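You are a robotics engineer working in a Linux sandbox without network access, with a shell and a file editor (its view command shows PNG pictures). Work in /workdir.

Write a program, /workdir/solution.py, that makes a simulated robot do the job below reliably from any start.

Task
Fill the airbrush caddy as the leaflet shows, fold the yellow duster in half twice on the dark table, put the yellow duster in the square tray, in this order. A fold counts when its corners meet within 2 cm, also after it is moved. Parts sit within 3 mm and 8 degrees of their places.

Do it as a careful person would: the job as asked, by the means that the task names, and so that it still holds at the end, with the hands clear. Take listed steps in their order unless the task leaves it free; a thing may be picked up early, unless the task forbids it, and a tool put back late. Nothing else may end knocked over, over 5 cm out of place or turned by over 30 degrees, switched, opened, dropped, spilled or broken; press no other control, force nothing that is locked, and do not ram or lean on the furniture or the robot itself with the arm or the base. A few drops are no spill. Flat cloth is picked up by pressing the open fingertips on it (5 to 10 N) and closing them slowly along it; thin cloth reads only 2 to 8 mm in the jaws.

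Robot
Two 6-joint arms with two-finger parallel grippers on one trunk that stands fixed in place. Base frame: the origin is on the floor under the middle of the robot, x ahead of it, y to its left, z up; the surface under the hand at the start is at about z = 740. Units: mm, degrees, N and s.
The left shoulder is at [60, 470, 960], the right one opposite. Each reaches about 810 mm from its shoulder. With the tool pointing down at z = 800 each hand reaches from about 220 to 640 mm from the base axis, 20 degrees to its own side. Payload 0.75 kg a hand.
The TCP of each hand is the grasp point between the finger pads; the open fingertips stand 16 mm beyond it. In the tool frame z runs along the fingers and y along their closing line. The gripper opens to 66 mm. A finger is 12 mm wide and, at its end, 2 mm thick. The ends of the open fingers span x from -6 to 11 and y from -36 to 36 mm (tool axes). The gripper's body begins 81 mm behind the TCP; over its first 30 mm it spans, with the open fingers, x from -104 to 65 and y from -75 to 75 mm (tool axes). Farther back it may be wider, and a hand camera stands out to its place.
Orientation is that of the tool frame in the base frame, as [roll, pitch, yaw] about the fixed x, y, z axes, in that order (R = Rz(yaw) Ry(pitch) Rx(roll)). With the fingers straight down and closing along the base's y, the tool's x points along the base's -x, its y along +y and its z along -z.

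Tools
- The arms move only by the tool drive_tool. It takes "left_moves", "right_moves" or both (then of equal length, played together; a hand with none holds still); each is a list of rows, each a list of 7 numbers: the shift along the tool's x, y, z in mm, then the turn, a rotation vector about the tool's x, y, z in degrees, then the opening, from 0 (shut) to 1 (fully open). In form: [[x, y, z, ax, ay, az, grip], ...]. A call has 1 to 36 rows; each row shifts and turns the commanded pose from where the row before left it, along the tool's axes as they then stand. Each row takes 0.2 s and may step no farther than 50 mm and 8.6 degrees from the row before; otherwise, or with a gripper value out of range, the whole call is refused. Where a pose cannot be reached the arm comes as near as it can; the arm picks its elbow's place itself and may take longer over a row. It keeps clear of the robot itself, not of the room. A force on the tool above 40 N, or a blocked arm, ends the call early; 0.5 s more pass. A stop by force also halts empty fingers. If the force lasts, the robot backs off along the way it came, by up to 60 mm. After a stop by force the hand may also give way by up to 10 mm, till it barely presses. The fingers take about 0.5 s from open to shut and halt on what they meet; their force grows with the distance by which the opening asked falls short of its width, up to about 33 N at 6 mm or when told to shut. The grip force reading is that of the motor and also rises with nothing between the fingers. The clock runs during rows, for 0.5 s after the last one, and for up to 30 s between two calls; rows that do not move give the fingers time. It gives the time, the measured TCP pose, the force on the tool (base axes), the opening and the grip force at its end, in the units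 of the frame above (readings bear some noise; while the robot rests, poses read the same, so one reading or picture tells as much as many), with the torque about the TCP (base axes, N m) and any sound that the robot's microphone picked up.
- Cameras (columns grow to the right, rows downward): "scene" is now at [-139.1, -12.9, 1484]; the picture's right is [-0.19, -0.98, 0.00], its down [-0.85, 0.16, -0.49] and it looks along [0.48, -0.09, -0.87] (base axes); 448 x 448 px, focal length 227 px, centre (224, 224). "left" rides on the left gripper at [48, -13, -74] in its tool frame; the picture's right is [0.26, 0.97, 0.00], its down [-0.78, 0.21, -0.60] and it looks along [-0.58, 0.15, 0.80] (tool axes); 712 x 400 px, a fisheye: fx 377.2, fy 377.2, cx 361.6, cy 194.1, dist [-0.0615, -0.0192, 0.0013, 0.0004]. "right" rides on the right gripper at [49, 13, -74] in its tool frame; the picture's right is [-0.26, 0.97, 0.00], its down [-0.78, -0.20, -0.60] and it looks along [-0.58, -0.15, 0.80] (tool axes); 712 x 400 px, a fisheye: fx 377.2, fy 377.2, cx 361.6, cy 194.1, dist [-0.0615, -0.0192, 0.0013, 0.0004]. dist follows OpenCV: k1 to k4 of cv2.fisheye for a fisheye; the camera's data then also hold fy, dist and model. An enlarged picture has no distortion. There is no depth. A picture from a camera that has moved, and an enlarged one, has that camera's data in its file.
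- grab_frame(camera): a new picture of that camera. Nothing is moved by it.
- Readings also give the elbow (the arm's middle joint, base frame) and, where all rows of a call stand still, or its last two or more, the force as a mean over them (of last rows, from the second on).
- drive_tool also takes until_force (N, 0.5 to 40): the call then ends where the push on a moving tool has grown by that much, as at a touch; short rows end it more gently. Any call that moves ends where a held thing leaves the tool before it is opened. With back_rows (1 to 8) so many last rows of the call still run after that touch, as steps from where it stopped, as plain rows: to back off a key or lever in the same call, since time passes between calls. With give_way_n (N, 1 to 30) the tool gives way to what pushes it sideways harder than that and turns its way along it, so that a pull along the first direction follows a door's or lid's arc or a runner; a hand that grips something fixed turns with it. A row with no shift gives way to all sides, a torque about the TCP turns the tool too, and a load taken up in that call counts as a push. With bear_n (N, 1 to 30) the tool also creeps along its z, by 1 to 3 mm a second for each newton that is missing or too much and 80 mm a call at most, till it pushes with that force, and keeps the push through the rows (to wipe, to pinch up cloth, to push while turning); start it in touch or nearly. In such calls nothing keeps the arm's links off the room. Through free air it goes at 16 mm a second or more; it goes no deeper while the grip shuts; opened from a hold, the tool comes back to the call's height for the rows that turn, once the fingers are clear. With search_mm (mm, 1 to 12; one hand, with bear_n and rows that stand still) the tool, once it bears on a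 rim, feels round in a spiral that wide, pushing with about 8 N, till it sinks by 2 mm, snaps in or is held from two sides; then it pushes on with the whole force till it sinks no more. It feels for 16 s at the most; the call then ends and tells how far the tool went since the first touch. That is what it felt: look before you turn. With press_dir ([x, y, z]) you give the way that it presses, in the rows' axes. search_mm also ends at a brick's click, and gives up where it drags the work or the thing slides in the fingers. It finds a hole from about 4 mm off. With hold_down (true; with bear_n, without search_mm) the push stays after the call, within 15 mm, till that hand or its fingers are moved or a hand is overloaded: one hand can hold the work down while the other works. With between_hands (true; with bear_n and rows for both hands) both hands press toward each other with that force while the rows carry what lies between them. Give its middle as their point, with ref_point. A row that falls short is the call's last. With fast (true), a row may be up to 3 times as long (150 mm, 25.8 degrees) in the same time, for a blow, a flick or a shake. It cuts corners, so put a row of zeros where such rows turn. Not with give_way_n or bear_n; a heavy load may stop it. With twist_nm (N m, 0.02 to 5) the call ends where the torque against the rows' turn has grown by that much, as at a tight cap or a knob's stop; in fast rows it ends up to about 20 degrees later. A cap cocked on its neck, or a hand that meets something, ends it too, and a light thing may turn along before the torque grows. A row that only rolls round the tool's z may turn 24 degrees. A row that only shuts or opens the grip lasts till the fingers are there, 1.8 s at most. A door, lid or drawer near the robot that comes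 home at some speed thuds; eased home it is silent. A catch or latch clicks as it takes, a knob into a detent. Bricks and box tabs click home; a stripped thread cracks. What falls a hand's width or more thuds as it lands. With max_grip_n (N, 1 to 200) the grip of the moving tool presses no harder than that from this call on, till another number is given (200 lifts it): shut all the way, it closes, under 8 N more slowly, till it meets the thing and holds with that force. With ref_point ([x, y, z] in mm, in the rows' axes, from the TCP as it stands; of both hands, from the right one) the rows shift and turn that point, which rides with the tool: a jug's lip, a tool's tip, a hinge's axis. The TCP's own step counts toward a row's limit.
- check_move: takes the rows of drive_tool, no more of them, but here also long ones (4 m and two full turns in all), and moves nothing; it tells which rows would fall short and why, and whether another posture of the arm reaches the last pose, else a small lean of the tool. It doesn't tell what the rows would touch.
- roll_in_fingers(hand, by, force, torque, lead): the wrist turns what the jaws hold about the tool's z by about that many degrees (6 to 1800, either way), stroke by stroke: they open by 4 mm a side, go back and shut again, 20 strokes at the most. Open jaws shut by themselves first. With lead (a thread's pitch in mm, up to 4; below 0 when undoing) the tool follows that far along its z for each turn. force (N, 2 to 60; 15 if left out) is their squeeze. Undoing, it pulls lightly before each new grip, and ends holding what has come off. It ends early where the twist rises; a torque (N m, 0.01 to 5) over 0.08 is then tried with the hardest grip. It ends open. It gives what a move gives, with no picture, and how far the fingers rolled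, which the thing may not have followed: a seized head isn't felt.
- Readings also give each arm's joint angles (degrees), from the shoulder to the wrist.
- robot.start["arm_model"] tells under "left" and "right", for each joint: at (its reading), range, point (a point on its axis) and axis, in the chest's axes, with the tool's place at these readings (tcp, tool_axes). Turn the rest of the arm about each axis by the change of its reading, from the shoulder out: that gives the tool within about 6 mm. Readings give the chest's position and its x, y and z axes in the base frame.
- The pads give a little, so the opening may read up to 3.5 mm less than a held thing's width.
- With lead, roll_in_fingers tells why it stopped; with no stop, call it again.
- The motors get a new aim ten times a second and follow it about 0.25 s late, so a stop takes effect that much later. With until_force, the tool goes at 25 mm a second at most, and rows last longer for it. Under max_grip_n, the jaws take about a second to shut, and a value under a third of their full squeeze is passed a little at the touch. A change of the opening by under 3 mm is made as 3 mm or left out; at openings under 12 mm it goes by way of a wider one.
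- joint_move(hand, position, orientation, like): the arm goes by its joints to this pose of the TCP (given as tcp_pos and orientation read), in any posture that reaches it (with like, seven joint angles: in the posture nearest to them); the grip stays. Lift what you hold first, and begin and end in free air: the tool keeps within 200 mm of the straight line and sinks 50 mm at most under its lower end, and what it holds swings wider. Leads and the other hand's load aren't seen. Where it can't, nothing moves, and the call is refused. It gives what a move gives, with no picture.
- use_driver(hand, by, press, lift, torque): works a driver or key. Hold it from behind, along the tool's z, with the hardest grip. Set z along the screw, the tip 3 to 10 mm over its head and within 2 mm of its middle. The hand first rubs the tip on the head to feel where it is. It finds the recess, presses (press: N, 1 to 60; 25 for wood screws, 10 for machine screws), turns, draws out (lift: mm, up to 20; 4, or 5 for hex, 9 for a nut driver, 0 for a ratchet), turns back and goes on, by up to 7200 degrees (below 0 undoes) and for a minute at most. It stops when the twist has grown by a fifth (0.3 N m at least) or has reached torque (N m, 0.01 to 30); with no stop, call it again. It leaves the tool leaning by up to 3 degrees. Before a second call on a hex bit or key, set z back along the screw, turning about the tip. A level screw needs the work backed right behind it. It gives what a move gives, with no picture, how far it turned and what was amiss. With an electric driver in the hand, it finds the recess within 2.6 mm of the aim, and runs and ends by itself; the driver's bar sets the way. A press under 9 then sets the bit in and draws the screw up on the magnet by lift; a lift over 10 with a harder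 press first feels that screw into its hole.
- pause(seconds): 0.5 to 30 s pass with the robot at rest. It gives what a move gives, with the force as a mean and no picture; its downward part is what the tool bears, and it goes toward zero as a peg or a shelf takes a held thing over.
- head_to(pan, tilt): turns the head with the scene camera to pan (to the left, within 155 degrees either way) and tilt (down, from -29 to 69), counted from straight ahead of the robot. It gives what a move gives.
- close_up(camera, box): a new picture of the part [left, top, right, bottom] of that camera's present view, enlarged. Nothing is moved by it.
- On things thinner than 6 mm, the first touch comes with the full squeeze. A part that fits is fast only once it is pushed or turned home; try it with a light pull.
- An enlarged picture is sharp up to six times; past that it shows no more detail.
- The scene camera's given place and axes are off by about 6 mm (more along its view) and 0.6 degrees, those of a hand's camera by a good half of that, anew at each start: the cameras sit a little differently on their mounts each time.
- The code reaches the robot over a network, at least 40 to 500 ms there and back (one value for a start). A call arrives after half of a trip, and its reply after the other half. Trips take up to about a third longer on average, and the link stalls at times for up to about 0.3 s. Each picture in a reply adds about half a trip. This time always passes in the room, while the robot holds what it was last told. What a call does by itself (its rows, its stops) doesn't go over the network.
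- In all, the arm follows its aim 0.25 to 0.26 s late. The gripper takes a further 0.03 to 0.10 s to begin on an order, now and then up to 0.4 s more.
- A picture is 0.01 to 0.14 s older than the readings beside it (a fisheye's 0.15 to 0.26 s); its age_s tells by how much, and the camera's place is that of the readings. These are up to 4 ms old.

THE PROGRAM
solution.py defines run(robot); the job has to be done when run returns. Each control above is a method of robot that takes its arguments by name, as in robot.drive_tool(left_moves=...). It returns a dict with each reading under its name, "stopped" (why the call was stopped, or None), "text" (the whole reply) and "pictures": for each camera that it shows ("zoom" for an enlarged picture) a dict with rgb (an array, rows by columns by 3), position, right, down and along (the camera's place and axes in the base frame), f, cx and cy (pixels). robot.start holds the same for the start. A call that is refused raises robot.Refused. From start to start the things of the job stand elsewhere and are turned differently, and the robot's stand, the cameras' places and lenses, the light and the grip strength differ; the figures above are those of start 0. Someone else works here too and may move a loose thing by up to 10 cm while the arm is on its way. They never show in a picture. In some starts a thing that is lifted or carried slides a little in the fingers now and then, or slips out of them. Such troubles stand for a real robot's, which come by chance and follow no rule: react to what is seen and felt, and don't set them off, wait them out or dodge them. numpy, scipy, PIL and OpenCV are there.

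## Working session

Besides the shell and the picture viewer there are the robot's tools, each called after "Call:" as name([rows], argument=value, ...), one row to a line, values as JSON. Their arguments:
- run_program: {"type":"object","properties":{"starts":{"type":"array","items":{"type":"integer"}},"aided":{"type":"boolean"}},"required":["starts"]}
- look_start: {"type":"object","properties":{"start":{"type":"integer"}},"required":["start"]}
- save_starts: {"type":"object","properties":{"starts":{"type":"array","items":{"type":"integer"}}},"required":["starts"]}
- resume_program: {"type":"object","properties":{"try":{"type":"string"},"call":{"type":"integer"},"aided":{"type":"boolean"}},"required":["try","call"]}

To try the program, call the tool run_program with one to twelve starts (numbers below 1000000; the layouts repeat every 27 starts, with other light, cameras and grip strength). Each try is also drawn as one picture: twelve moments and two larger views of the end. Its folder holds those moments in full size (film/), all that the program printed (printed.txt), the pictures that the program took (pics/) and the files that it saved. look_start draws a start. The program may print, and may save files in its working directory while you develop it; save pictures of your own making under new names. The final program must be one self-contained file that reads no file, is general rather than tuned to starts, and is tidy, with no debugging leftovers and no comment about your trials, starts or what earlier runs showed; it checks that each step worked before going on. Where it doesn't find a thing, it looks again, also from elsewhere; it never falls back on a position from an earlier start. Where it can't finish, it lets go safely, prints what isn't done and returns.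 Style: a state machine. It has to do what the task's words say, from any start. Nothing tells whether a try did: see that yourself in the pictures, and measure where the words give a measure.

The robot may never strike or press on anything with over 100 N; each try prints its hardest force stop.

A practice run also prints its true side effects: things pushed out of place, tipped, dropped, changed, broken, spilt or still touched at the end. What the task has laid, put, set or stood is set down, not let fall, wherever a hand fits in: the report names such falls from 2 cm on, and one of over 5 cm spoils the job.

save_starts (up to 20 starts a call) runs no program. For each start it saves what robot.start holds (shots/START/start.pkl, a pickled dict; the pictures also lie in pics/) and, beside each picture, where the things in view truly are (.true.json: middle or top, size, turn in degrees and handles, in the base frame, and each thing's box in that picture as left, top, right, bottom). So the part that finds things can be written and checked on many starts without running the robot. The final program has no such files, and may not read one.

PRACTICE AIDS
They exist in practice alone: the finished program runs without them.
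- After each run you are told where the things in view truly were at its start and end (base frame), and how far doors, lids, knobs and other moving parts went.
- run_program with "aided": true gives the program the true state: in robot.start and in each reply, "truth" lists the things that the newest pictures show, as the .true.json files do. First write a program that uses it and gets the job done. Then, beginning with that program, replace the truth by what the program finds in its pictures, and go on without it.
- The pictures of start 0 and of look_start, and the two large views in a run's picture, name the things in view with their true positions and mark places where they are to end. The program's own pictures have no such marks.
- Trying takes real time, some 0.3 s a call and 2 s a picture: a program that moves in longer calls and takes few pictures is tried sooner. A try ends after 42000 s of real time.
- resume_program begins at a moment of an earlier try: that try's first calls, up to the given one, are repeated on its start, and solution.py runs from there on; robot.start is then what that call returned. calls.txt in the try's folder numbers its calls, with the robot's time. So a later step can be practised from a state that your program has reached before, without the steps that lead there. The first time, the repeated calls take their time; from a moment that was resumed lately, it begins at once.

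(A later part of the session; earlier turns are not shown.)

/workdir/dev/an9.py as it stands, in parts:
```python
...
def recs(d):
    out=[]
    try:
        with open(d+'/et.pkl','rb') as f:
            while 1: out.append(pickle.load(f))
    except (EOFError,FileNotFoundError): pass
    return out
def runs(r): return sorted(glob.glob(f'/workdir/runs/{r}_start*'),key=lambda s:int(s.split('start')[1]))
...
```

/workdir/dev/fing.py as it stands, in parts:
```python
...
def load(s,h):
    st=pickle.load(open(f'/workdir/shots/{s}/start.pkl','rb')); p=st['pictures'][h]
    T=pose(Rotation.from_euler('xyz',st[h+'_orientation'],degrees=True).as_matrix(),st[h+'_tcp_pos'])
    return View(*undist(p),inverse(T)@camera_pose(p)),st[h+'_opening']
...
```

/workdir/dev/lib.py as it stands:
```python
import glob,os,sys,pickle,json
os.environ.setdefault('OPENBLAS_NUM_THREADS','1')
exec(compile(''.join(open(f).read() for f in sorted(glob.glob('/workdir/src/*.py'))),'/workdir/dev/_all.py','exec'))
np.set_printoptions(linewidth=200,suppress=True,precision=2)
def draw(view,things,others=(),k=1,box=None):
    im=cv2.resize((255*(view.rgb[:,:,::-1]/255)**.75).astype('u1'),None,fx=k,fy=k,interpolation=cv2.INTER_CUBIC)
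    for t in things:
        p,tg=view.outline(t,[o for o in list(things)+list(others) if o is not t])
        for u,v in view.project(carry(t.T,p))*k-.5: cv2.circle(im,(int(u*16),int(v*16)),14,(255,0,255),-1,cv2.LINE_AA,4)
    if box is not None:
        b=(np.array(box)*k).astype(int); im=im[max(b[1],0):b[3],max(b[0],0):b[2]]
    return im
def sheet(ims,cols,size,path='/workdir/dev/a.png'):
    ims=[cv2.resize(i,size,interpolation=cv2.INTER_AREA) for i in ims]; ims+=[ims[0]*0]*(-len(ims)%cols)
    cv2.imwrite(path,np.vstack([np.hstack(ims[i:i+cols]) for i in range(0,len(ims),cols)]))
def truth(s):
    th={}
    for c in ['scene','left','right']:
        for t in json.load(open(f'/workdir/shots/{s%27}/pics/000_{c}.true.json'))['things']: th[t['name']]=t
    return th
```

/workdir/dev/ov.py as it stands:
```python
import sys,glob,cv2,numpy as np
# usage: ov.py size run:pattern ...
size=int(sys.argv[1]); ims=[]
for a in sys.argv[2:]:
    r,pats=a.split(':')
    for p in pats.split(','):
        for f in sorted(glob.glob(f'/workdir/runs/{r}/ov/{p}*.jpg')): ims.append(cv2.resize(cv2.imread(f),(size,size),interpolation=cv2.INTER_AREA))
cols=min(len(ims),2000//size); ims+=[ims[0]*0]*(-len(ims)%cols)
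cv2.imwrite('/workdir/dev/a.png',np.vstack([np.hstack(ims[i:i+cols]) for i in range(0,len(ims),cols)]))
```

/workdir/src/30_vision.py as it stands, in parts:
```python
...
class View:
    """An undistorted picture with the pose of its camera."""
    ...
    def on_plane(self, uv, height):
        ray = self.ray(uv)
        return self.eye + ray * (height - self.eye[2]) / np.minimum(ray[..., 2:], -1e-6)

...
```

View /workdir/start0/pics/000_scene.png

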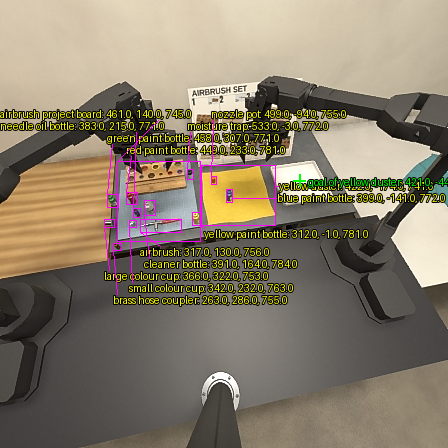

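```bash
cd /workdir/dev && python - <<'E'
from lib import *
for s in (0,12,8,26):
    t=truth(s)
    print(s,list(t)) if s==0 else 0
    for n in t:
        if any(w in n for w in('leaf','tray','caddy','duster','board')): print(s,{k:v for k,v in t[n].items() if k not in('box',)})
E
ls /workdir/runs/020_start291/ /workdir/runs/020_start291/ov | head -120 | tr '\n' ' '; grep -n "def hand_points" -A22 /workdir/src/20_shapes.py
```

```text
0 ['airbrush', 'red paint bottle', 'yellow paint bottle', 'blue paint bottle', 'green paint bottle', 'cleaner bottle', 'large colour cup', 'small colour cup', 'moisture trap', 'brass hose coupler', 'nozzle pot', 'needle oil bottle', 'yellow duster', 'dark table', 'square tray', 'airbrush project board']
0 {'name': 'yellow duster', 'centre': [422.0, -174.0, 741.0], 'corners': [[296.0, -43.0, 741.0], [292.0, -303.0, 741.0], [555.0, -310.0, 741.0], [559.0, -50.0, 741.0]], 'top_z': 742.0, 'own_corners': [[555.0, -310.0, 741.0], [559.0, -50.0, 741.0], [296.0, -43.0, 741.0], [292.0, -303.0, 741.0]], 'lies_open': 1.0}
0 {'name': 'square tray', 'top': [421.0, -445.0, 744.0], 'size': [194.0, 194.0], 'yaw': 90.0}
0 {'name': 'airbrush project board', 'centre': [461.0, 140.0, 745.0], 'size': [300.0, 340.0, 10.0], 'yaw': -90.0, 'tilt': 0, 'foot_top_z': [740.0, 750.0]}
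12 {'name': 'yellow duster', 'centre': [422.0, -24.0, 741.0], 'corners': [[296.0, 107.0, 741.0], [292.0, -153.0, 741.0], [555.0, -160.0, 741.0], [559.0, 100.0, 741.0]], 'top_z': 742.0, 'own_corners': [[555.0, -160.0, 741.0], [559.0, 100.0, 741.0], [296.0, 107.0, 741.0], [292.0, -153.0, 741.0]], 'lies_open': 1.0}
12 {'name': 'square tray', 'top': [421.0, -295.0, 744.0], 'size': [194.0, 194.0], 'yaw': 90.0}
12 {'name': 'airbrush project board', 'centre': [461.0, 290.0, 745.0], 'size': [300.0, 340.0, 10.0], 'yaw': -90.0, 'tilt': 0, 'foot_top_z': [740.0, 750.0]}
8 {'name': 'yellow duster', 'centre': [522.0, 26.0, 741.0], 'corners': [[396.0, 157.0, 741.0], [392.0, -103.0, 741.0], [655.0, -110.0, 741.0], [659.0, 150.0, 741.0]], 'top_z': 742.0, 'own_corners': [[655.0, -110.0, 741.0], [659.0, 150.0, 741.0], [396.0, 157.0, 741.0], [392.0, -103.0, 741.0]], 'lies_open': 1.0}
8 {'name': 'square tray', 'centre': [521.0, -245.0, 751.0], 'size': [200.0, 200.0, 22.0], 'yaw': -90.0, 'tilt': 0, 'foot_top_z': [740.0, 762.0]}
8 {'name': 'airbrush project board', 'centre': [561.0, 340.0, 745.0], 'size': [300.0, 340.0, 10.0], 'yaw': -90.0, 'tilt': 0, 'foot_top_z': [740.0, 750.0]}
26 {'name': 'yellow duster', 'centre': [534.0, -97.0, 741.0], 'corners': [[408.0, 35.0, 741.0], [404.0, -225.0, 741.0], [667.0, -233.0, 741.0], [671.0, 27.0, 741.0]], 'top_z': 742.0, 'own_corners': [[667.0, -233.0, 741.0], [671.0, 27.0, 741.0], [408.0, 35.0, 741.0], [404.0, -225.0, 741.0]], 'lies_open': 1.0}
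26 {'name': 'square tray', 'centre': [521.0, -345.0, 751.0], 'size': [200.0, 200.0, 22.0], 'yaw': -90.0, 'tilt': 0, 'foot_top_z': [740.0, 762.0]}
/workdir/runs/020_start291/: calls.pkl calls.txt cleared.pkl et.pkl film film.png flat.pkl half.pkl jobs notes.txt ov pics printed.txt quarter.pkl solution.py stowed.pkl  /workdir/runs/020_start291/ov: 009_001.jpg 009_001.pkl 011_002.jpg 012_003.jpg 014_004.jpg 017_005.jpg 020_006.jpg 023_007.jpg 029_008.jpg 029_009.jpg 031_010.jpg 031_011.jpg 040_012.jpg 049_013_c_cleared.jpg 051_014.jpg 053_015.jpg 056_016.jpg 057_017.jpg 059_018.jpg 061_019.jpg 064_020.jpg 066_021.jpg 075_022_c_flat.jpg 075_023.jpg 078_024_c_1_edge.jpg 079_025_c_1_edge.jpg 083_026_c_1_before.jpg 087_027_c_1_held.jpg 088_028_c_1_held.jpg 092_029_c_1_half_down.jpg 093_030_c_1_corner.jpg 094_031_c_1_corner.jpg 096_032_c_1_corner.jpg 097_033_c_1_corner.jpg 099_034_c_1_corner.jpg 100_035_c_1_corner.jpg 105_036_c_1_laid.jpg 106_037_c_1_laid.jpg 109_038_c_1_opened.jpg 110_039_c_1_opened.jpg 114_040_c_1_stroked.jpg 115_041_c_1_stroked.jpg 117_042_c_1_patted.jpg 118_043_c_1_patted.jpg 120_044_c_1_smoothed.jpg 121_045_c_1_smoothed.jpg 133_046_c_half.jpg 136_047_c_2_edge.jpg 137_048_c_2_edge.jpg 141_049_c_2_before.jpg 145_050_c_2_held.jpg 146_051_c_2_held.jpg 148_052_c_2_risen.jpg 149_053_c_2_corner.jpg 150_054_c_2_corner.jpg 152_055_c_2_corner.jpg 153_056_c_2_corner.jpg 155_057_c_2_corner.jpg 156_058_c_2_corner.jpg 162_059_c_2_laid.jpg 163_060_c_2_laid.jpg 166_061_c_2_opened.jpg 167_062_c_2_opened.jpg 171_063_c_2_stroked.jpg 172_064_c_2_stroked.jpg 174_065_c_2_patted.jpg 175_066_c_2_patted.jpg 177_067_c_2_smoothed.jpg 178_068_c_2_smoothed.jpg 189_069_c_quarter.jpg 191_070_c_3_edge.jpg 195_071_c_3_before.jpg 199_072_c_3_held.jpg 202_073_c_3_over_tray.jpg 204_074_c_3_laid.jpg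 207_075_c_3_opened.jpg 217_076_c_stowed.jpg 273:def hand_points(side):
274-    """Points on the rail, the hand camera, the mount opposite it and the wrist."""
275-    rail = [(x, y, -81) for x in (-22, -7, 7, 22) for y in np.linspace(-76, 76, 11)]
276-    plate = [(x, y, -107) for x in (-36, 36) for y in np.linspace(-76, 76, 11)]
277-    camera = [(x, y - 15 * side, z) for x, z in ((42, -83), (48, -74), (57, -70), (63, -78), (68, -87))
278-              for y in (-10, 0, 10)]
279-    mount = [(x, y, z) for x, z in ((-37, -86), (-60, -112), (-74, -106), (-87, -100), (-100, -94), (-114, -118))
280-             for y in (-21, -7, 7, 21)]
281-    wrist = [(x, y, z) for x in (-30, 30) for y in (-30, 0, 30) for z in (-135, -170, -205)]
282-    return np.array(rail + plate + camera + mount + wrist, float)
283-
284-
285-class Thing:
286-    """A shape at a pose, with the covariance of that pose."""
287-
288-    def __init__(self, name, shape, T, doubt=spread(1.5, 2)):
289-        self.name, self.shape, self.T, self.doubt = name, shape, T, doubt
290-        self.plain = True       # whether it is beyond doubt which way up it is
291-
292-    def at(self, T):
293-        return Thing(self.name, self.shape, T, self.doubt)
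294-
295-    @property
```

```bash
cd /workdir/dev && ls ../runs/020_start291/film ../runs/020_start291/pics | head -30 | tr '\n' ' '; python - <<'E'
from lib import *
d=pickle.load(open('/workdir/runs/020_start291/flat.pkl','rb'))
im=d['rgb'][:,:,::-1]; print(im.shape)
import glob
fs=sorted(glob.glob('/workdir/runs/020_start291/film/*'))
a=cv2.imread(fs[-1]); b=cv2.imread(fs[7]); print(a.shape,b.shape)
h=600
cv2.imwrite('a.png',np.hstack([cv2.resize(i,(int(i.shape[1]*h/i.shape[0]),h)) for i in (im,b)]))
E
```

```text
../runs/020_start291/film: 00_0s.png 01_46s.png 02_71s.png 03_94s.png 04_116s.png 05_149s.png 06_177s.png 07_216s.png 08_258s.png 09_303s.png 10_360s.png 11_425s.png  ../runs/020_start291/pics: 000_left.json 000_left.png 000_right.json 000_right.png 000_scene.json 000_scene.png 005_zoom.json 005_zoom.png 006_zoom.json 006_zoom.png 007_zoom.json 007_zoom.png 008_zoom.json 008_zoom.png 009_zoom.json (896, 1344, 3)
(400, 640, 3) (400, 640, 3)
```

View /workdir/dev/a.png

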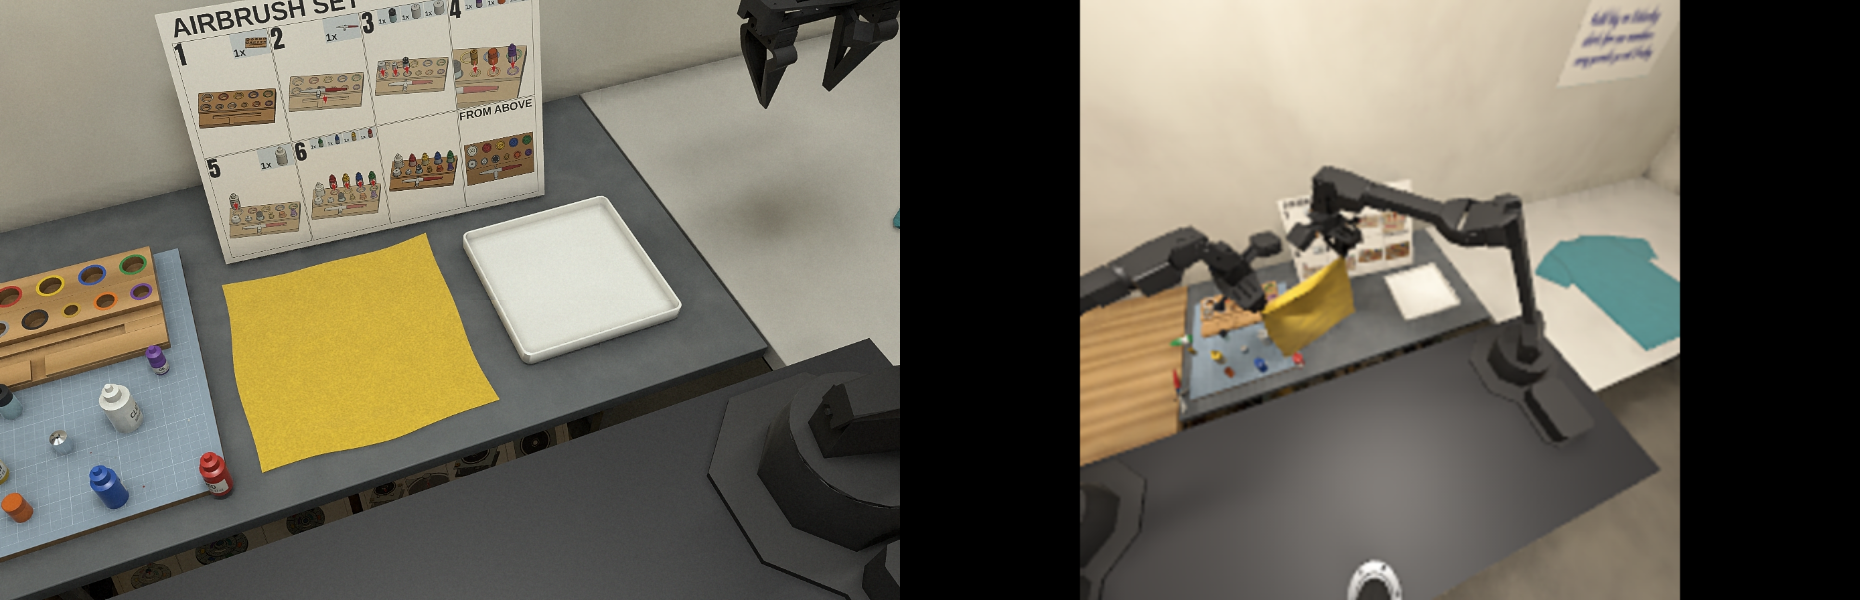

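```bash
cd /workdir/dev && python - <<'E'
from lib import *
d=pickle.load(open('/workdir/runs/020_start291/flat.pkl','rb'))
v=View(d['rgb'],d['f'],d['centre'],d['T']); k=1344/900
bl=v.on_plane(np.array([227,264.])*k,740); br=v.on_plane(np.array([544,194.])*k,740); print(bl,br)
for z in range(850,1000,10): print(z,v.on_plane(np.array([155,15.])*k,z), v.on_plane(np.array([541,1.])*k,z))
E
grep -n "caddy\|offset" ../runs/020_start291/notes.txt | head -3; python - <<'E'
import pickle
f,s=pickle.load(open('/workdir/runs/020_start291/jobs/133.pkl','rb')) if 0 else (None,None)
import glob; print(sorted(glob.glob('/workdir/runs/020_start291/jobs/*')))
f,s=pickle.load(open(sorted(glob.glob('/workdir/runs/020_start291/jobs/*'))[0],'rb')); print(f[2]['world'][2]['caddy'][2]['T'], f[2].get('offset'))
E
```

```text
[586.06  -5.16 740.  ] [ 559.84 -426.31  740.  ]
850 [989.28  -3.89 850.  ] [ 827.19 -534.94  850.  ]
860 [971.86  -4.26 860.  ] [ 812.3  -527.08  860.  ]
870 [954.45  -4.64 870.  ] [ 797.4  -519.21  870.  ]
880 [937.04  -5.01 880.  ] [ 782.5  -511.35  880.  ]
890 [919.62  -5.39 890.  ] [ 767.6  -503.48  890.  ]
900 [902.21  -5.76 900.  ] [ 752.7  -495.62  900.  ]
910 [884.8   -6.14 910.  ] [ 737.8  -487.75  910.  ]
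920 [867.38  -6.51 920.  ] [ 722.9  -479.89  920.  ]
930 [849.97  -6.89 930.  ] [ 708.01 -472.02  930.  ]
940 [832.56  -7.26 940.  ] [ 693.11 -464.16  940.  ]
950 [815.14  -7.64 950.  ] [ 678.21 -456.29  950.  ]
960 [797.73  -8.01 960.  ] [ 663.31 -448.43  960.  ]
970 [780.32  -8.39 970.  ] [ 648.41 -440.56  970.  ]
980 [762.9   -8.76 980.  ] [ 633.51 -432.7   980.  ]
990 [745.49  -9.13 990.  ] [ 618.61 -424.83  990.  ]
3:[9 6s] caddy match 0.8351686
11:[12 38s]   search caddy [ 7.31 -3.09  1.03  0.28 -0.55 -2.5 ] 0.96 875
13:[14 46s]   search caddy [ 0.87 -0.81 -0.29  0.01  0.02 -0.13] 0.95 770
['/workdir/runs/020_start291/jobs/133.pkl', '/workdir/runs/020_start291/jobs/189.pkl', '/workdir/runs/020_start291/jobs/217.pkl', '/workdir/runs/020_start291/jobs/40.pkl', '/workdir/runs/020_start291/jobs/75.pkl', '/workdir/runs/020_start291/jobs/9.pkl']
[[ 9.99979645e-01  6.38039396e-03  0.00000000e+00  5.42165106e+02]
 [-6.38039396e-03  9.99979645e-01  0.00000000e+00  1.90901624e+02]
 [ 0.00000000e+00  0.00000000e+00  1.00000000e+00  7.50000000e+02]
 [ 0.00000000e+00  0.00000000e+00  0.00000000e+00  1.00000000e+00]] [-6.99651752  7.74800152  0.        ]
```

```bash
cd /workdir/dev && python - <<'E'
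from an9 import *
for d in runs('020'):
    R={}
    for r in recs(d): R.setdefault(r['tag'],r)
    b,h,l,o=[R[k] for k in('1 before','1 held','1 laid','1 opened')]
    e=b['extra']['edges']; c=b['c']
    print(d[-8:],b['P']['opening'][1],'ahead finger inside true corner x',v([e[0,0]-5-c[2,0],e[1,0]-5-c[3,0]]),'inset',v([c[2,1]-e[0,1],e[1,1]-c[3,1]]),'held c-tip',v(h['c'][2]-h['tips'][0]),v(h['c'][3]-h['tips'][1]),'laid',v(l['c'][2]-l['tips'][0]),v(l['c'][3]-l['tips'][1]),'opened',v(o['c'][2]-l['tips'][0]),v(o['c'][3]-l['tips'][1]))
E
python ov.py 400 020_start129:'*_c_1_held,*_c_1_laid,*_c_1_opened' 020_start102:'*_c_1_laid,*_c_1_opened'
```

```text
_start48 38 ahead finger inside true corner x (6,-6) inset (9,15) held c-tip (-12,8,-6) (-0,-11,1) laid (-11,-13,-7) (9,-4,1) opened (-7,46,-12) (7,22,4)
_start75 32 ahead finger inside true corner x (6,-3) inset (12,10) held c-tip (-2,9,-0) (-2,-5,0) laid (-8,1,2) (6,-0,1) opened (-16,-8,3) (-2,-2,-5)
start102 38 ahead finger inside true corner x (8,-4) inset (9,13) held c-tip (-7,9,-11) (-1,-10,1) laid (-10,-10,-8) (9,-3,1) opened (-4,-7,9) (3,24,1)
start129 32 ahead finger inside true corner x (15,-4) inset (8,13) held c-tip (-5,8,-13) (-1,-10,1) laid (-8,-11,-7) (9,-4,1) opened (-4,41,-12) (6,21,3)
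start156 38 ahead finger inside true corner x (8,-4) inset (10,13) held c-tip (-8,10,-10) (-1,-10,3) laid (-10,-10,-7) (8,-1,2) opened (-5,47,-10) (7,17,4)
start183 32 ahead finger inside true corner x (1,-3) inset (12,13) held c-tip (2,11,0) (-1,-7,1) laid (-8,1,1) (9,-2,2) opened (-19,25,-6) (-3,29,2)
start210 38 ahead finger inside true corner x (5,-4) inset (6,15) held c-tip (-10,6,-9) (-2,-11,1) laid (-9,-12,-8) (10,-5,1) opened (6,43,-15) (12,12,3)
start237 32 ahead finger inside true corner x (16,-4) inset (10,11) held c-tip (-11,9,-4) (-2,-7,0) laid (-9,-5,-4) (7,-1,0) opened (-6,51,-13) (3,20,1)
start264 38 ahead finger inside true corner x (4,-3) inset (8,14) held c-tip (-1,5,-1) (-3,-10,1) laid (-9,-3,1) (8,-6,-0) opened (-11,4,-6) (2,-14,-6)
start291 32 ahead finger inside true corner x (3,-3) inset (13,11) held c-tip (2,12,-0) (-2,-5,2) laid (-6,3,0) (9,3,4) opened (-4,42,-4) (10,26,4)
start318 38 ahead finger inside true corner x (5,-4) inset (8,13) held c-tip (-2,6,0) (-1,-11,2) laid (-9,-2,-0) (9,-4,3) opened (-3,50,-4) (10,10,4)
start345 32 ahead finger inside true corner x (7,-3) inset (13,10) held c-tip (-30,8,-14) (-2,-8,1) laid (-8,2,1) (10,2,3) opened (-12,46,4) (8,32,3)
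```

View /workdir/dev/a.png

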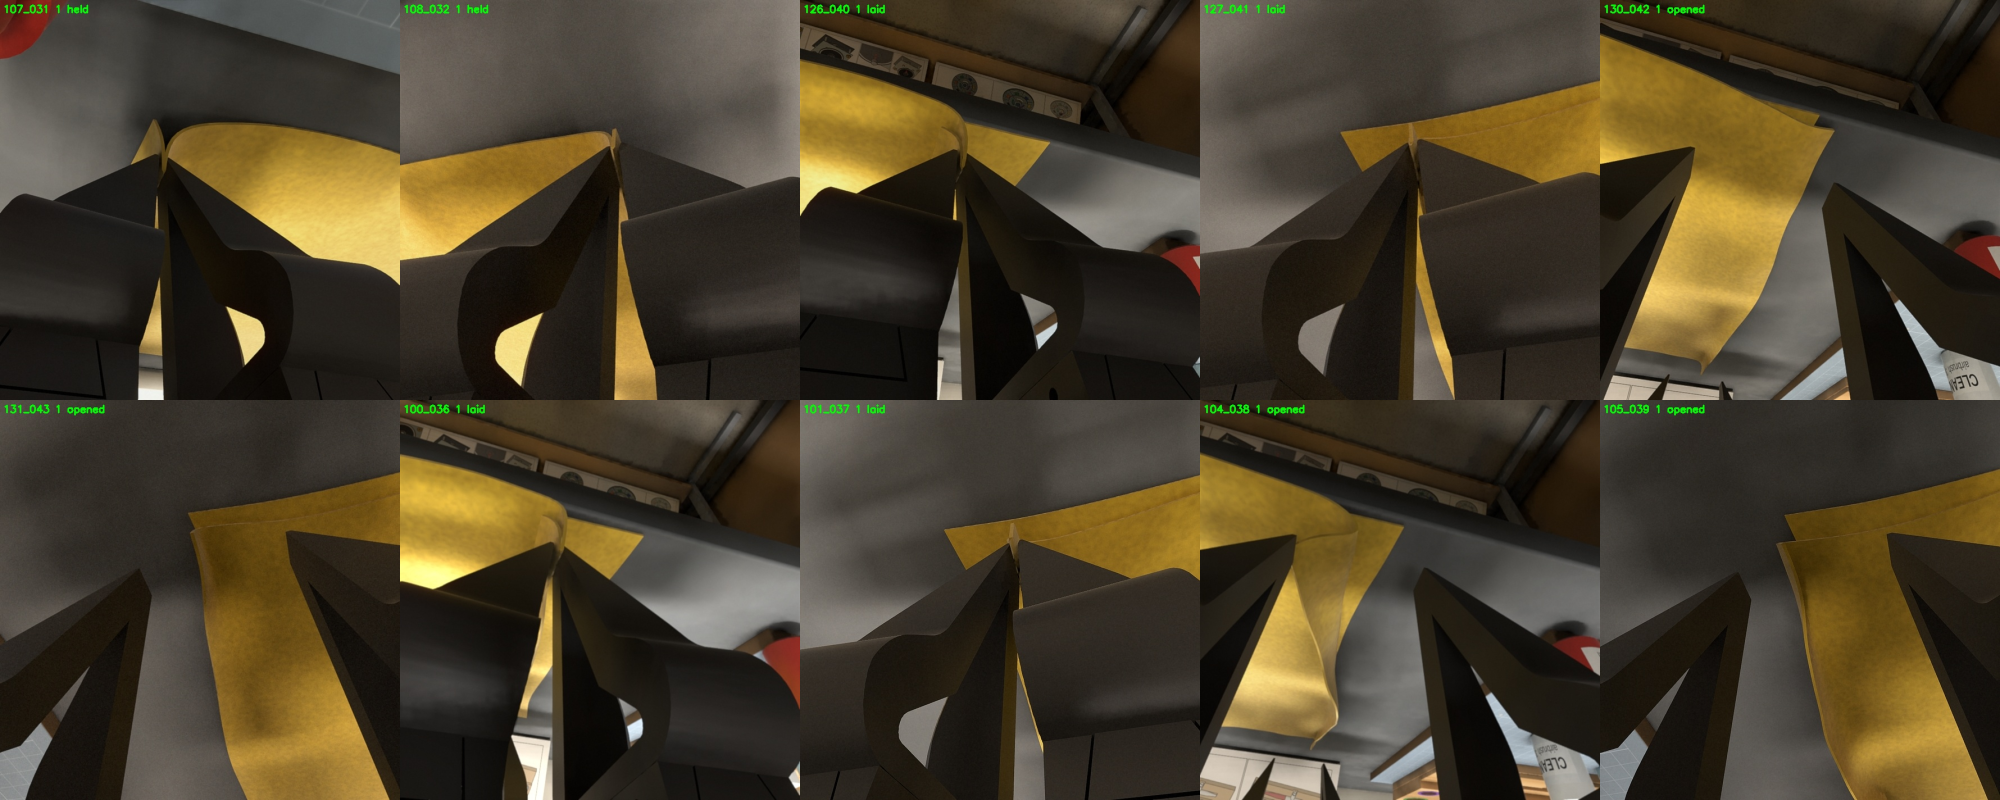

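```bash
cd /workdir/dev && python - <<'E'
from an9 import *
for d in runs('020'):
    R={}
    for r in recs(d): R.setdefault(r['tag'],r)
    a,b,l,o=[R[k] for k in('1 at 85','1 at 42','1 laid','1 opened')]
    s=R.get('1 smoothed',o)
    f=lambda r,k,c:v(r['tips'][k]-r['c'][c])
    print(d[-4:],'far: tips-c0 85',f(a,1,0),'42',f(b,1,0),'laid',f(l,1,0),'-> opened',v(o['c'][3]-o['c'][0]),v(s['c'][3]-s['c'][0]),'| near',f(a,0,1),f(b,0,1),f(l,0,1),v(o['c'][2]-o['c'][1]),'seen err',v((a['extra']['corners']-a['c'][[1,0]])[:,:2].ravel()),v((b['extra']['corners']-b['c'][[1,0]])[:,:2].ravel()), 'turn',round(np.degrees(np.arctan2(*(b['c'][0]-b['c'][1])[[1,0]])),1))
E
grep -A12 "TRUTH 1 half down" ../runs/020_start291/notes.txt | cut -c1-200; grep -B8 -A3 "TRUTH 2 held" ../runs/020_start291/notes.txt ../runs/020_start183/notes.txt | cut -c30-220
```

```text
rt48 far: tips-c0 85 (-10,-71,88) 42 (-10,-51,45) laid (-11,-23,12) -> opened (-4,-1,16) (-3,6,12) | near (13,-82,74) (13,-50,44) (11,-36,12) (4,10,0) seen err (0,2,2,2) (0,2,1,2) turn 0.4
rt75 far: tips-c0 85 (-9,-86,90) 42 (-9,-59,45) laid (-9,-28,12) -> opened (-9,-31,7) (-9,-31,7) | near (16,-99,76) (14,-60,41) (12,-34,10) (-3,-41,13) seen err (0,-3,2,-1) (-0,-2,2,-0) turn 0.4
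t102 far: tips-c0 85 (-9,-57,90) 42 (-10,-40,45) laid (-10,-23,12) -> opened (-7,1,13) (-7,1,13) | near (15,-68,76) (13,-46,49) (11,-32,12) (7,-39,21) seen err (1,2,1,2) (0,1,2,3) turn 1.3
t129 far: tips-c0 85 (-8,-69,90) 42 (-10,-51,47) laid (-9,-23,12) -> opened (-4,-2,15) (-4,-1,14) | near (13,-87,82) (9,-53,46) (9,-33,13) (4,8,1) seen err (-1,0,0,3) (-1,1,2,3) turn 0.7
t156 far: tips-c0 85 (-8,-80,88) 42 (-9,-59,45) laid (-9,-27,12) -> opened (-3,-11,16) (-2,-2,12) | near (17,-107,89) (14,-55,33) (12,-43,12) (6,5,2) seen err (1,0,2,-0) (0,-0,3,-0) turn 1.5
t183 far: tips-c0 85 (-13,-68,87) 42 (-12,-44,43) laid (-11,-27,13) -> opened (-12,2,15) (-12,9,13) | near (10,-63,76) (10,-50,47) (10,-29,16) (-8,-5,10) seen err (-4,-2,-0,1) (-3,-2,-1,1) turn 1.1
t210 far: tips-c0 85 (-7,-72,88) 42 (-7,-47,46) laid (-7,-22,12) -> opened (2,-10,15) (2,-10,15) | near (14,-79,77) (13,-48,45) (12,-33,15) (15,10,0) seen err (0,3,2,4) (-0,4,2,4) turn 1.8
t237 far: tips-c0 85 (-5,-82,89) 42 (-8,-59,44) laid (-5,-28,15) -> opened (-2,-8,16) (-2,-8,16) | near (15,-103,75) (11,-56,34) (12,-43,14) (6,8,1) seen err (-1,-3,2,1) (0,-2,1,-0) turn 1.8
t264 far: tips-c0 85 (-8,-57,90) 42 (-9,-41,45) laid (-8,-27,9) -> opened (-6,-41,3) (-6,-41,3) | near (16,-71,78) (13,-47,43) (13,-33,16) (2,-29,10) seen err (-1,1,1,3) (0,1,2,4) turn 0.7
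t291 far: tips-c0 85 (-11,-88,89) 42 (-11,-57,45) laid (-11,-33,11) -> opened (-3,-6,15) (-2,-2,13) | near (9,-81,84) (9,-61,48) (8,-33,12) (3,7,8) seen err (-4,-5,1,-5) (-3,-4,0,-5) turn 1.3
t318 far: tips-c0 85 (-7,-82,89) 42 (-9,-55,44) laid (-8,-24,11) -> opened (1,-14,15) (1,-14,15) | near (16,-97,88) (12,-57,33) (14,-40,14) (9,10,10) seen err (2,1,2,3) (0,0,2,2) turn 1.8
t345 far: tips-c0 85 (-13,-65,89) 42 (-14,-48,45) laid (-14,-30,12) -> opened (-6,2,15) (-5,10,11) | near (16,-73,75) (15,-52,42) (15,-32,11) (3,15,15) seen err (-0,-3,2,-3) (-0,-3,2,-2) turn 0.4
[92 231s] TRUTH 1 half down [[531, -48, 741], [270, -49, 741], [273, -187, 848], [524, -188, 853]] 0.59 865.0 pairs 179.42 174.65 all 311.98
[93 231s] corner left [260.79 -45.16 741.  ] [-1.37 -0.63  0.  ]
[94 231s] corner right [525.32 -43.16 741.  ] [4.37 1.37 0.  ]
[95 236s] through [-16.   8. -20.   0.] [ 1.13  1.76 -4.42  1.8 ] [-1.29 -1.23  0.78  2.2 ]
[96 236s] corner left [260.42 -47.78 741.  ] [-0.37 -2.63  0.  ]
[97 236s] corner right [524.69 -41.78 741.  ] [-0.63  1.37  0.  ]
[97 236s] TRUTH 1 at 85 [[531, -45, 741], [271, -51, 741], [274, -129, 825], [529, -130, 833]] 0.52 845.0 pairs 125.27 114.67 all 285.08
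[98 240s] through [-12.   4. -20.   0.] [ 1.36 -2.85  3.49  1.8 ] [-1.03  0.84  0.29  2.2 ]
[99 240s] corner left [261.04 -47.41 741.  ] [0.63 0.37 0.  ]
[100 240s] corner right [524.07 -42.41 741.  ] [-0.63 -0.63  0.  ]
[100 240s] TRUTH 1 at 42 [[531, -45, 741], [271, -51, 741], [274, -109, 790], [529, -98, 789]] 0.49 801.0 pairs 71.53 75.99 all 269.34
[101 244s] through [-12.   0. -20.   0.] [ 1.61 -0.49 -0.87  1.8 ] [-0.07  0.61 -0.4   2.2 ]
[106 248s] TRUTH 1 laid [[531, -46, 741], [271, -51, 741], [273, -81, 753], [529, -76, 756]] 0.49 768.0 pairs 33.6 32.37 all 260.64
t-[133 288s] STATE half
t-[136 303s] edge left [-7.1  -4.86  0.  ]
t-[137 303s] edge right [3.01 1.38 0.  ]
t-[138 306s] through [ 24.   4. -40.   4.] [-0.51  0.55 -1.61 33.7 ] [ 2.5   0.95  0.22 33.7 ]
t-[141 309s] TRUTH 2 before [[535, -50, 741], [275, -47, 741], [277, -38, 749], [533, -52, 754]] 0.55 755.0 pairs 13.3 12.21 all 260.02
t-[142 311s] press [-1.06  0.31 -1.95  0.2  -2.3  14.1 ] [-1.09 -1.02 -2.54  1.1   1.    8.2 ]
t-[143 315s] closed [-6.37 -3.19 -0.09  2.   -6.9   4.9   5.   15.3 ] [-2.9   1.95 -0.6   2.    3.2   2.2   2.9  18.2 ]
t-[144 317s] through [ 24.   4. -40.   4.] [ 0.03  3.03 -6.25  4.3 ] [1.03 0.55 0.5  2.7 ]
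t:[146 317s] TRUTH 2 held [[526, -49, 741], [295, -50, 755], [292, -43, 771], [524, -50, 754]] 0.48 774.0 pairs 13.19 17.72 all 235.99
t-[147 322s] through [-28.  -4.  36.   4.] [ 0.01  0.84 -4.51  4.3 ] [-0.06  0.12  0.26  2.7 ]
t-[148 322s] TRUTH 2 risen [[475, -41, 741], [295, -49, 846], [292, -40, 862], [473, -42, 754]] 0.39 863.0 pairs 13.19 18.6 all 219.39
t-[149 322s] corner left [462.93 -33.98 742.  ] [-15.59   8.34   0.  ]

t-[136 313s] STATE half
t-[139 329s] edge left [-2.94  1.99  0.  ]
t-[140 329s] edge right [-3.86  6.45  0.  ]
t-[141 333s] through [ 32.   4. -32.   4.] [-0.01  1.2  -2.16 33.9 ] [-1.41 -2.6  -1.8  33.9 ]
t-[146 339s] TRUTH 2 before [[523, -51, 741], [264, -52, 741], [256, -51, 748], [511, -42, 754]] 0.55 754.0 pairs 19.85 10.68 all 267.09
t-[147 342s] press [-0.11  2.8  -2.61 -0.2   4.3  15.7 ] [-1.58 -1.51 -2.28  0.6   0.5  11.2 ]
t-[148 345s] closed [-4.4  -0.16 -0.29  2.5  -5.2   4.4   2.2  33.  ] [-2.65  1.38 -0.64  2.2   2.9   1.7   3.8   3.3 ]
t-[149 347s] through [ 32.   4. -32.   4.] [-2.45  3.13 -4.65  2.2 ] [-1.18 -1.01 -0.08  2.6 ]
t:[151 347s] TRUTH 2 held [[517, -58, 741], [268, -71, 748], [275, -49, 760], [506, -49, 754]] 0.53 774.0 pairs 19.26 26.02 all 249.44
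t-[152 352s] through [-32.  -4.  32.   0.] [-2.46 -0.13 -1.32  2.2 ] [ 0.04 -0.19  1.6   2.6 ]
t-[153 352s] TRUTH 2 risen [[458, -52, 741], [244, -122, 799], [273, -48, 852], [447, -44, 754]] 0.41 865.0 pairs 18.81 95.53 all 232.51
t-[154 352s] corner left [459.83 -43.57 742.  ] [-8.66 -4.6   0.  ]
```

```bash
cd /workdir/runs && grep -h "TROUBLE\|STOPPED" */notes.txt | sed 's/^\[[^]]*\] //' | sed 's/[0-9.]\+/N/g' | cut -c1-150 | sort | uniq -c | sort -rn | head -40; grep -il "slip\|left the tool\|leaves\|moved" */calls.txt */printed.txt | head
```

```text
     19 STOPPED stopped in row N (left hand): the held thing left the tool; the commanded pose is now the measured one
     16 STOPPED stopped in row N (right hand): the held thing left the tool; the commanded pose is now the measured one
     16 STOPPED stopped in row N (right hand): the force on the tool passed its limit at N N (the readings are from after the stop); the commanded pose is now
     14 STOPPED stopped in row N (left hand): the force on the tool passed its limit at N N (the readings are from after the stop); the commanded pose is now 
      9 TROUBLE the move was stopped: a pose was not reached
      9 STOPPED stopped in row N (left hand): it sank and bears again, or is held from two sides; the commanded pose is now the measured one
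      8 TROUBLE the duster's edge is not where it was seen
      6 TROUBLE the hands do not reach the duster
      6 TROUBLE fill the fingers do not get round the moisture trap
      6 TROUBLE a pose is out of reach
      4 TROUBLE fill the fingers do not get round the small colour cup
      3 TROUBLE the duster is not in the fingers
      1 TROUBLE the small colour cup is not seen in the fingers
      1 TROUBLE the move was stopped: stopped in row N (left hand): the held thing left the tool; the commanded pose is now the measured one
      1 TROUBLE fill the small colour cup is not where it was expected
      1 TROUBLE fill the move was stopped: stopped in row N (left hand): the held thing left the tool; the commanded pose is now the measured one
      1 TROUBLE fill the fingers do not get round the nozzle pot
      1 TROUBLE fill the fingers do not get round the large colour cup
012_start12/printed.txt
```

```bash
cd /workdir/runs && grep -B4 "left the tool" */notes.txt | grep -B1 "left the tool" | cut -c1-150 | grep -v "^--" | awk 'NR%2==1' | cut -c1-110 | head -40; grep -i "slip\|moved" 012_start12/printed.txt | head -3; grep -B12 -A6 "TROUBLE fill the move was stopped" */notes.txt | cut -c1-200
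```

```text
012_start12/notes.txt-[334 598s] press [296.13  99.09 739.54  -3.     2.2   17.1 ] [ 292.71 -138.29  739.9    
015_start147/notes.txt-[107 199s] press [434.27  77.7  738.78  -0.9    1.     9.9 ] [ 428.26 -124.58  739.74  
015_start66/notes.txt-[110 216s] press [421.7   94.5  739.51  -2.2    1.3    8.9 ] [ 424.52 -109.33  739.48   
016_start120/notes.txt-[123 258s] press [425.36  48.05 739.5   -1.3    1.4   11.9 ] [ 422.7  -110.13  740.02  
016_start147/notes.txt-[130 270s] press [305.88  45.92 742.83  -3.     6.7   15.5 ] [308.26 -46.85 743.52  -2.
016_start174/notes.txt-[102 208s] press [423.26  59.23 740.42   0.7   -1.5    9.3 ] [418.89 -99.71 739.77   1.
016_start201/notes.txt-[135 342s] press [429.84  43.34 740.04  -0.8    0.     9.3 ] [414.73 -52.12 741.89  -2.
016_start39/notes.txt-[140 279s] press [311.4   51.43 741.65  -2.6    2.1   15.  ] [298.14 -43.65 743.02   0.4
017_start147/notes.txt-[178 339s] press [384.56  80.53 739.81  -3.1    3.4   12.4 ] [ 400.5  -110.89  740.18  
017_start201/notes.txt-[210 502s] press [375.52  27.34 740.87  -0.5   -1.1   10.4 ] [382.5  -58.26 742.1   -4.
017_start228/notes.txt-[131 261s] press [425.14  59.05 739.77   0.     1.7    7.4 ] [ 418.29 -118.5   739.65  
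017_start228/notes.txt-[205 446s] press [405.55 -63.69 742.45  -1.6   -1.4   11.3 ]
017_start255/notes.txt-[199 389s] press [391.76  22.99 741.41  -2.7    6.4   17.7 ] [394.76 -64.9  742.01  -0.
017_start336/notes.txt-[198 453s] press [407.66  35.39 742.08  -1.6    1.9   11.1 ] [406.06 -55.81 742.03   0.
017_start336/notes.txt-[229 526s] press [323.71 -58.27 744.64  -2.4   -2.6   15.2 ]
017_start39/notes.txt-[161 309s] press [429.66  54.25 739.63   1.3    1.1   10.7 ] [ 414.46 -118.07  739.45   
017_start39/notes.txt-[195 384s] press [408.04  32.86 740.19  -3.7    5.    14.9 ] [402.17 -60.21 742.34  -2.3
017_start66/notes.txt-[170 327s] press [373.52  97.71 739.76  -1.6    1.6   14.4 ] [405.77 -76.74 739.78   3.9
017_start93/notes.txt-[159 332s] press [422.01  70.46 738.52   3.1   -2.5   12.5 ] [ 405.75 -130.15  739.99   
018_start107/notes.txt-[81 180s] closed [-10.03  -1.06  -1.14  -3.2    2.3   10.9    3.1    9.8 ] [-4.45  2.49
018_start107/notes.txt-[117 234s] closed [-2.11 -1.42  0.51  5.4  -5.9   0.6   0.   14.4 ] [-1.91  1.25  0.87 
018_start107/notes.txt-[151 286s] closed [-6.01 -1.51  0.1  -0.4   0.6   1.8   0.   26.  ] [-5.49  1.8   0.62 
018_start117/notes.txt-[311 629s] press [-0.01 -0.08  0.05 -1.3   3.3  15.6 ] [-1.36  0.63 -0.02 -0.1   1.2  1
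018_start134/notes.txt-[100 228s] closed [-2.2  -3.83  0.7   3.   -4.6   3.6   4.6   4.8 ] [-1.19  1.46  0.24 
018_start134/notes.txt-[182 375s] press [-0.59  0.29  0.26  1.5  -0.4  10.7 ] [-3.91 -0.07 -0.51 -1.5   0.2  1
018_start36/notes.txt-[161 338s] closed [-5.93 -4.01 -0.62  0.5  -3.5   9.9   6.9  12.6 ] [-2.83  1.84 -0.76  
018_start66/notes.txt-[132 279s] closed [-1.89 -1.63 -0.67 -3.7   2.5   8.4   1.5  23.6 ] [-1.41  2.52 -0.64 -
018_start80/notes.txt-[109 228s] TRUTH held [[680, -228, 741], [670, 32, 741], [411, 23, 741], [434, -226, 763
018_start80/notes.txt:[110 231s] DROP the move was stopped: stopped in row 7 (right hand): the held thing left
018_start90/notes.txt:[47 114s] STOPPED stopped in row 6 (left hand): the held thing left the tool; the comman
018_start93/notes.txt-[102 190s] closed [-5.94 -2.39 -1.55 -5.5   3.2  14.1   8.6   8.6 ] [-5.97  2.07 -0.42 -
018_start93/notes.txt-[137 240s] closed [-4.35  0.04 -0.15 -0.6  -0.4   6.6   0.   22.3 ] [-2.9   2.31  0.94  
018_start93/notes.txt-[203 337s] press [ 0.12  0.95 -1.5   1.3   1.1   7.5 ] [-1.52 -1.53 -0.34 -0.3  -1.3  12
019_start390/notes.txt-[158 325s] press [-0.83  0.31 -1.89 -0.2   2.2  13.7 ] [ 1.39 -1.05 -0.66  1.2   0.6  1
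019_start660/notes.txt-[202 475s] press [-1.02  0.64 -1.67  3.   -3.9  11.6 ] [-1.88 -0.53  0.14  0.8  -2.5  1
020_start102/notes.txt-[135 308s] TRUTH 1 held [[504, -57, 741], [246, -77, 745], [279, -53, 758], [495, -50, 
020_start102/notes.txt:[137 322s] TROUBLE the move was stopped: stopped in row 18 (left hand): the held thing 
018_start90/notes.txt-[37 95s] RESULT small colour cup 0.7 0.1
018_start90/notes.txt-[37 95s] STATE fill
018_start90/notes.txt-[39 99s]   found brass hose coupler [508.68  89.58 755.07] [ 0.02 -0.03  1.  ] 0.64 [0.8  0.44 0.67] rival 0.98
018_start90/notes.txt-[39 99s] FIND 1 of 1 [] 1 s
018_start90/notes.txt-[39 99s] PLAN brass hose coupler left True 0.07 14.0 [ 0.09 -0.06 -0.99] [603.62 276.3  759.  ] [42.45 59.67 47.17 -3.98 67.35  1.  ] [21.83 52.7  57.4  -3.5  62.29  0.58]
018_start90/notes.txt-[41 103s]   search brass hose coupler [-0.57  0.35  0.77  0.18  0.12 -0.  ] 0.8 106
018_start90/notes.txt-[41 103s]   merit 0.88 [0.79 0.24 0.12] [ 4.76 -0.    0.03]
018_start90/notes.txt-[43 105s]   search brass hose coupler [ 0.36  0.1  -0.03 -0.1   0.07  0.  ] 0.82 106
018_start90/notes.txt-[43 105s]   merit 0.92 [0.8  0.19 0.02] [ 4.61 -0.    0.03]
018_start90/notes.txt-[45 109s] at grasp 1.97 [-0.44  0.58 -0.68]
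018_start90/notes.txt-[46 111s] closed 12.6 14.0 19.5
018_start90/notes.txt-[47 114s] STOPPED stopped in row 6 (left hand): the held thing left the tool; the commanded pose is now the measured one
018_start90/notes.txt:[47 114s] TROUBLE fill the move was stopped: stopped in row 6 (left hand): the held thing left the tool; the commanded pose is now the measured one
018_start90/notes.txt-[47 114s] STATE free_hands
018_start90/notes.txt-[48 116s] STATE survey
018_start90/notes.txt-[57 124s]   search caddy [-0.12 -0.04  0.08  0.   -0.03  0.02] 0.95 681
018_start90/notes.txt-[57 124s]   found needle oil bottle [523.85 471.85 749.14] [ 0.05  0.99 -0.09] 1.14 [0.71 0.82 0.02] rival 0.47
018_start90/notes.txt-[57 124s]   found airbrush [378.3  289.31 756.75] [ 0.01 -0.01  1.  ] 1.02 [0.72 0.48 0.02] rival 0.86
018_start90/notes.txt-[57 124s] FIND 11 of 11 [] 14 s
```

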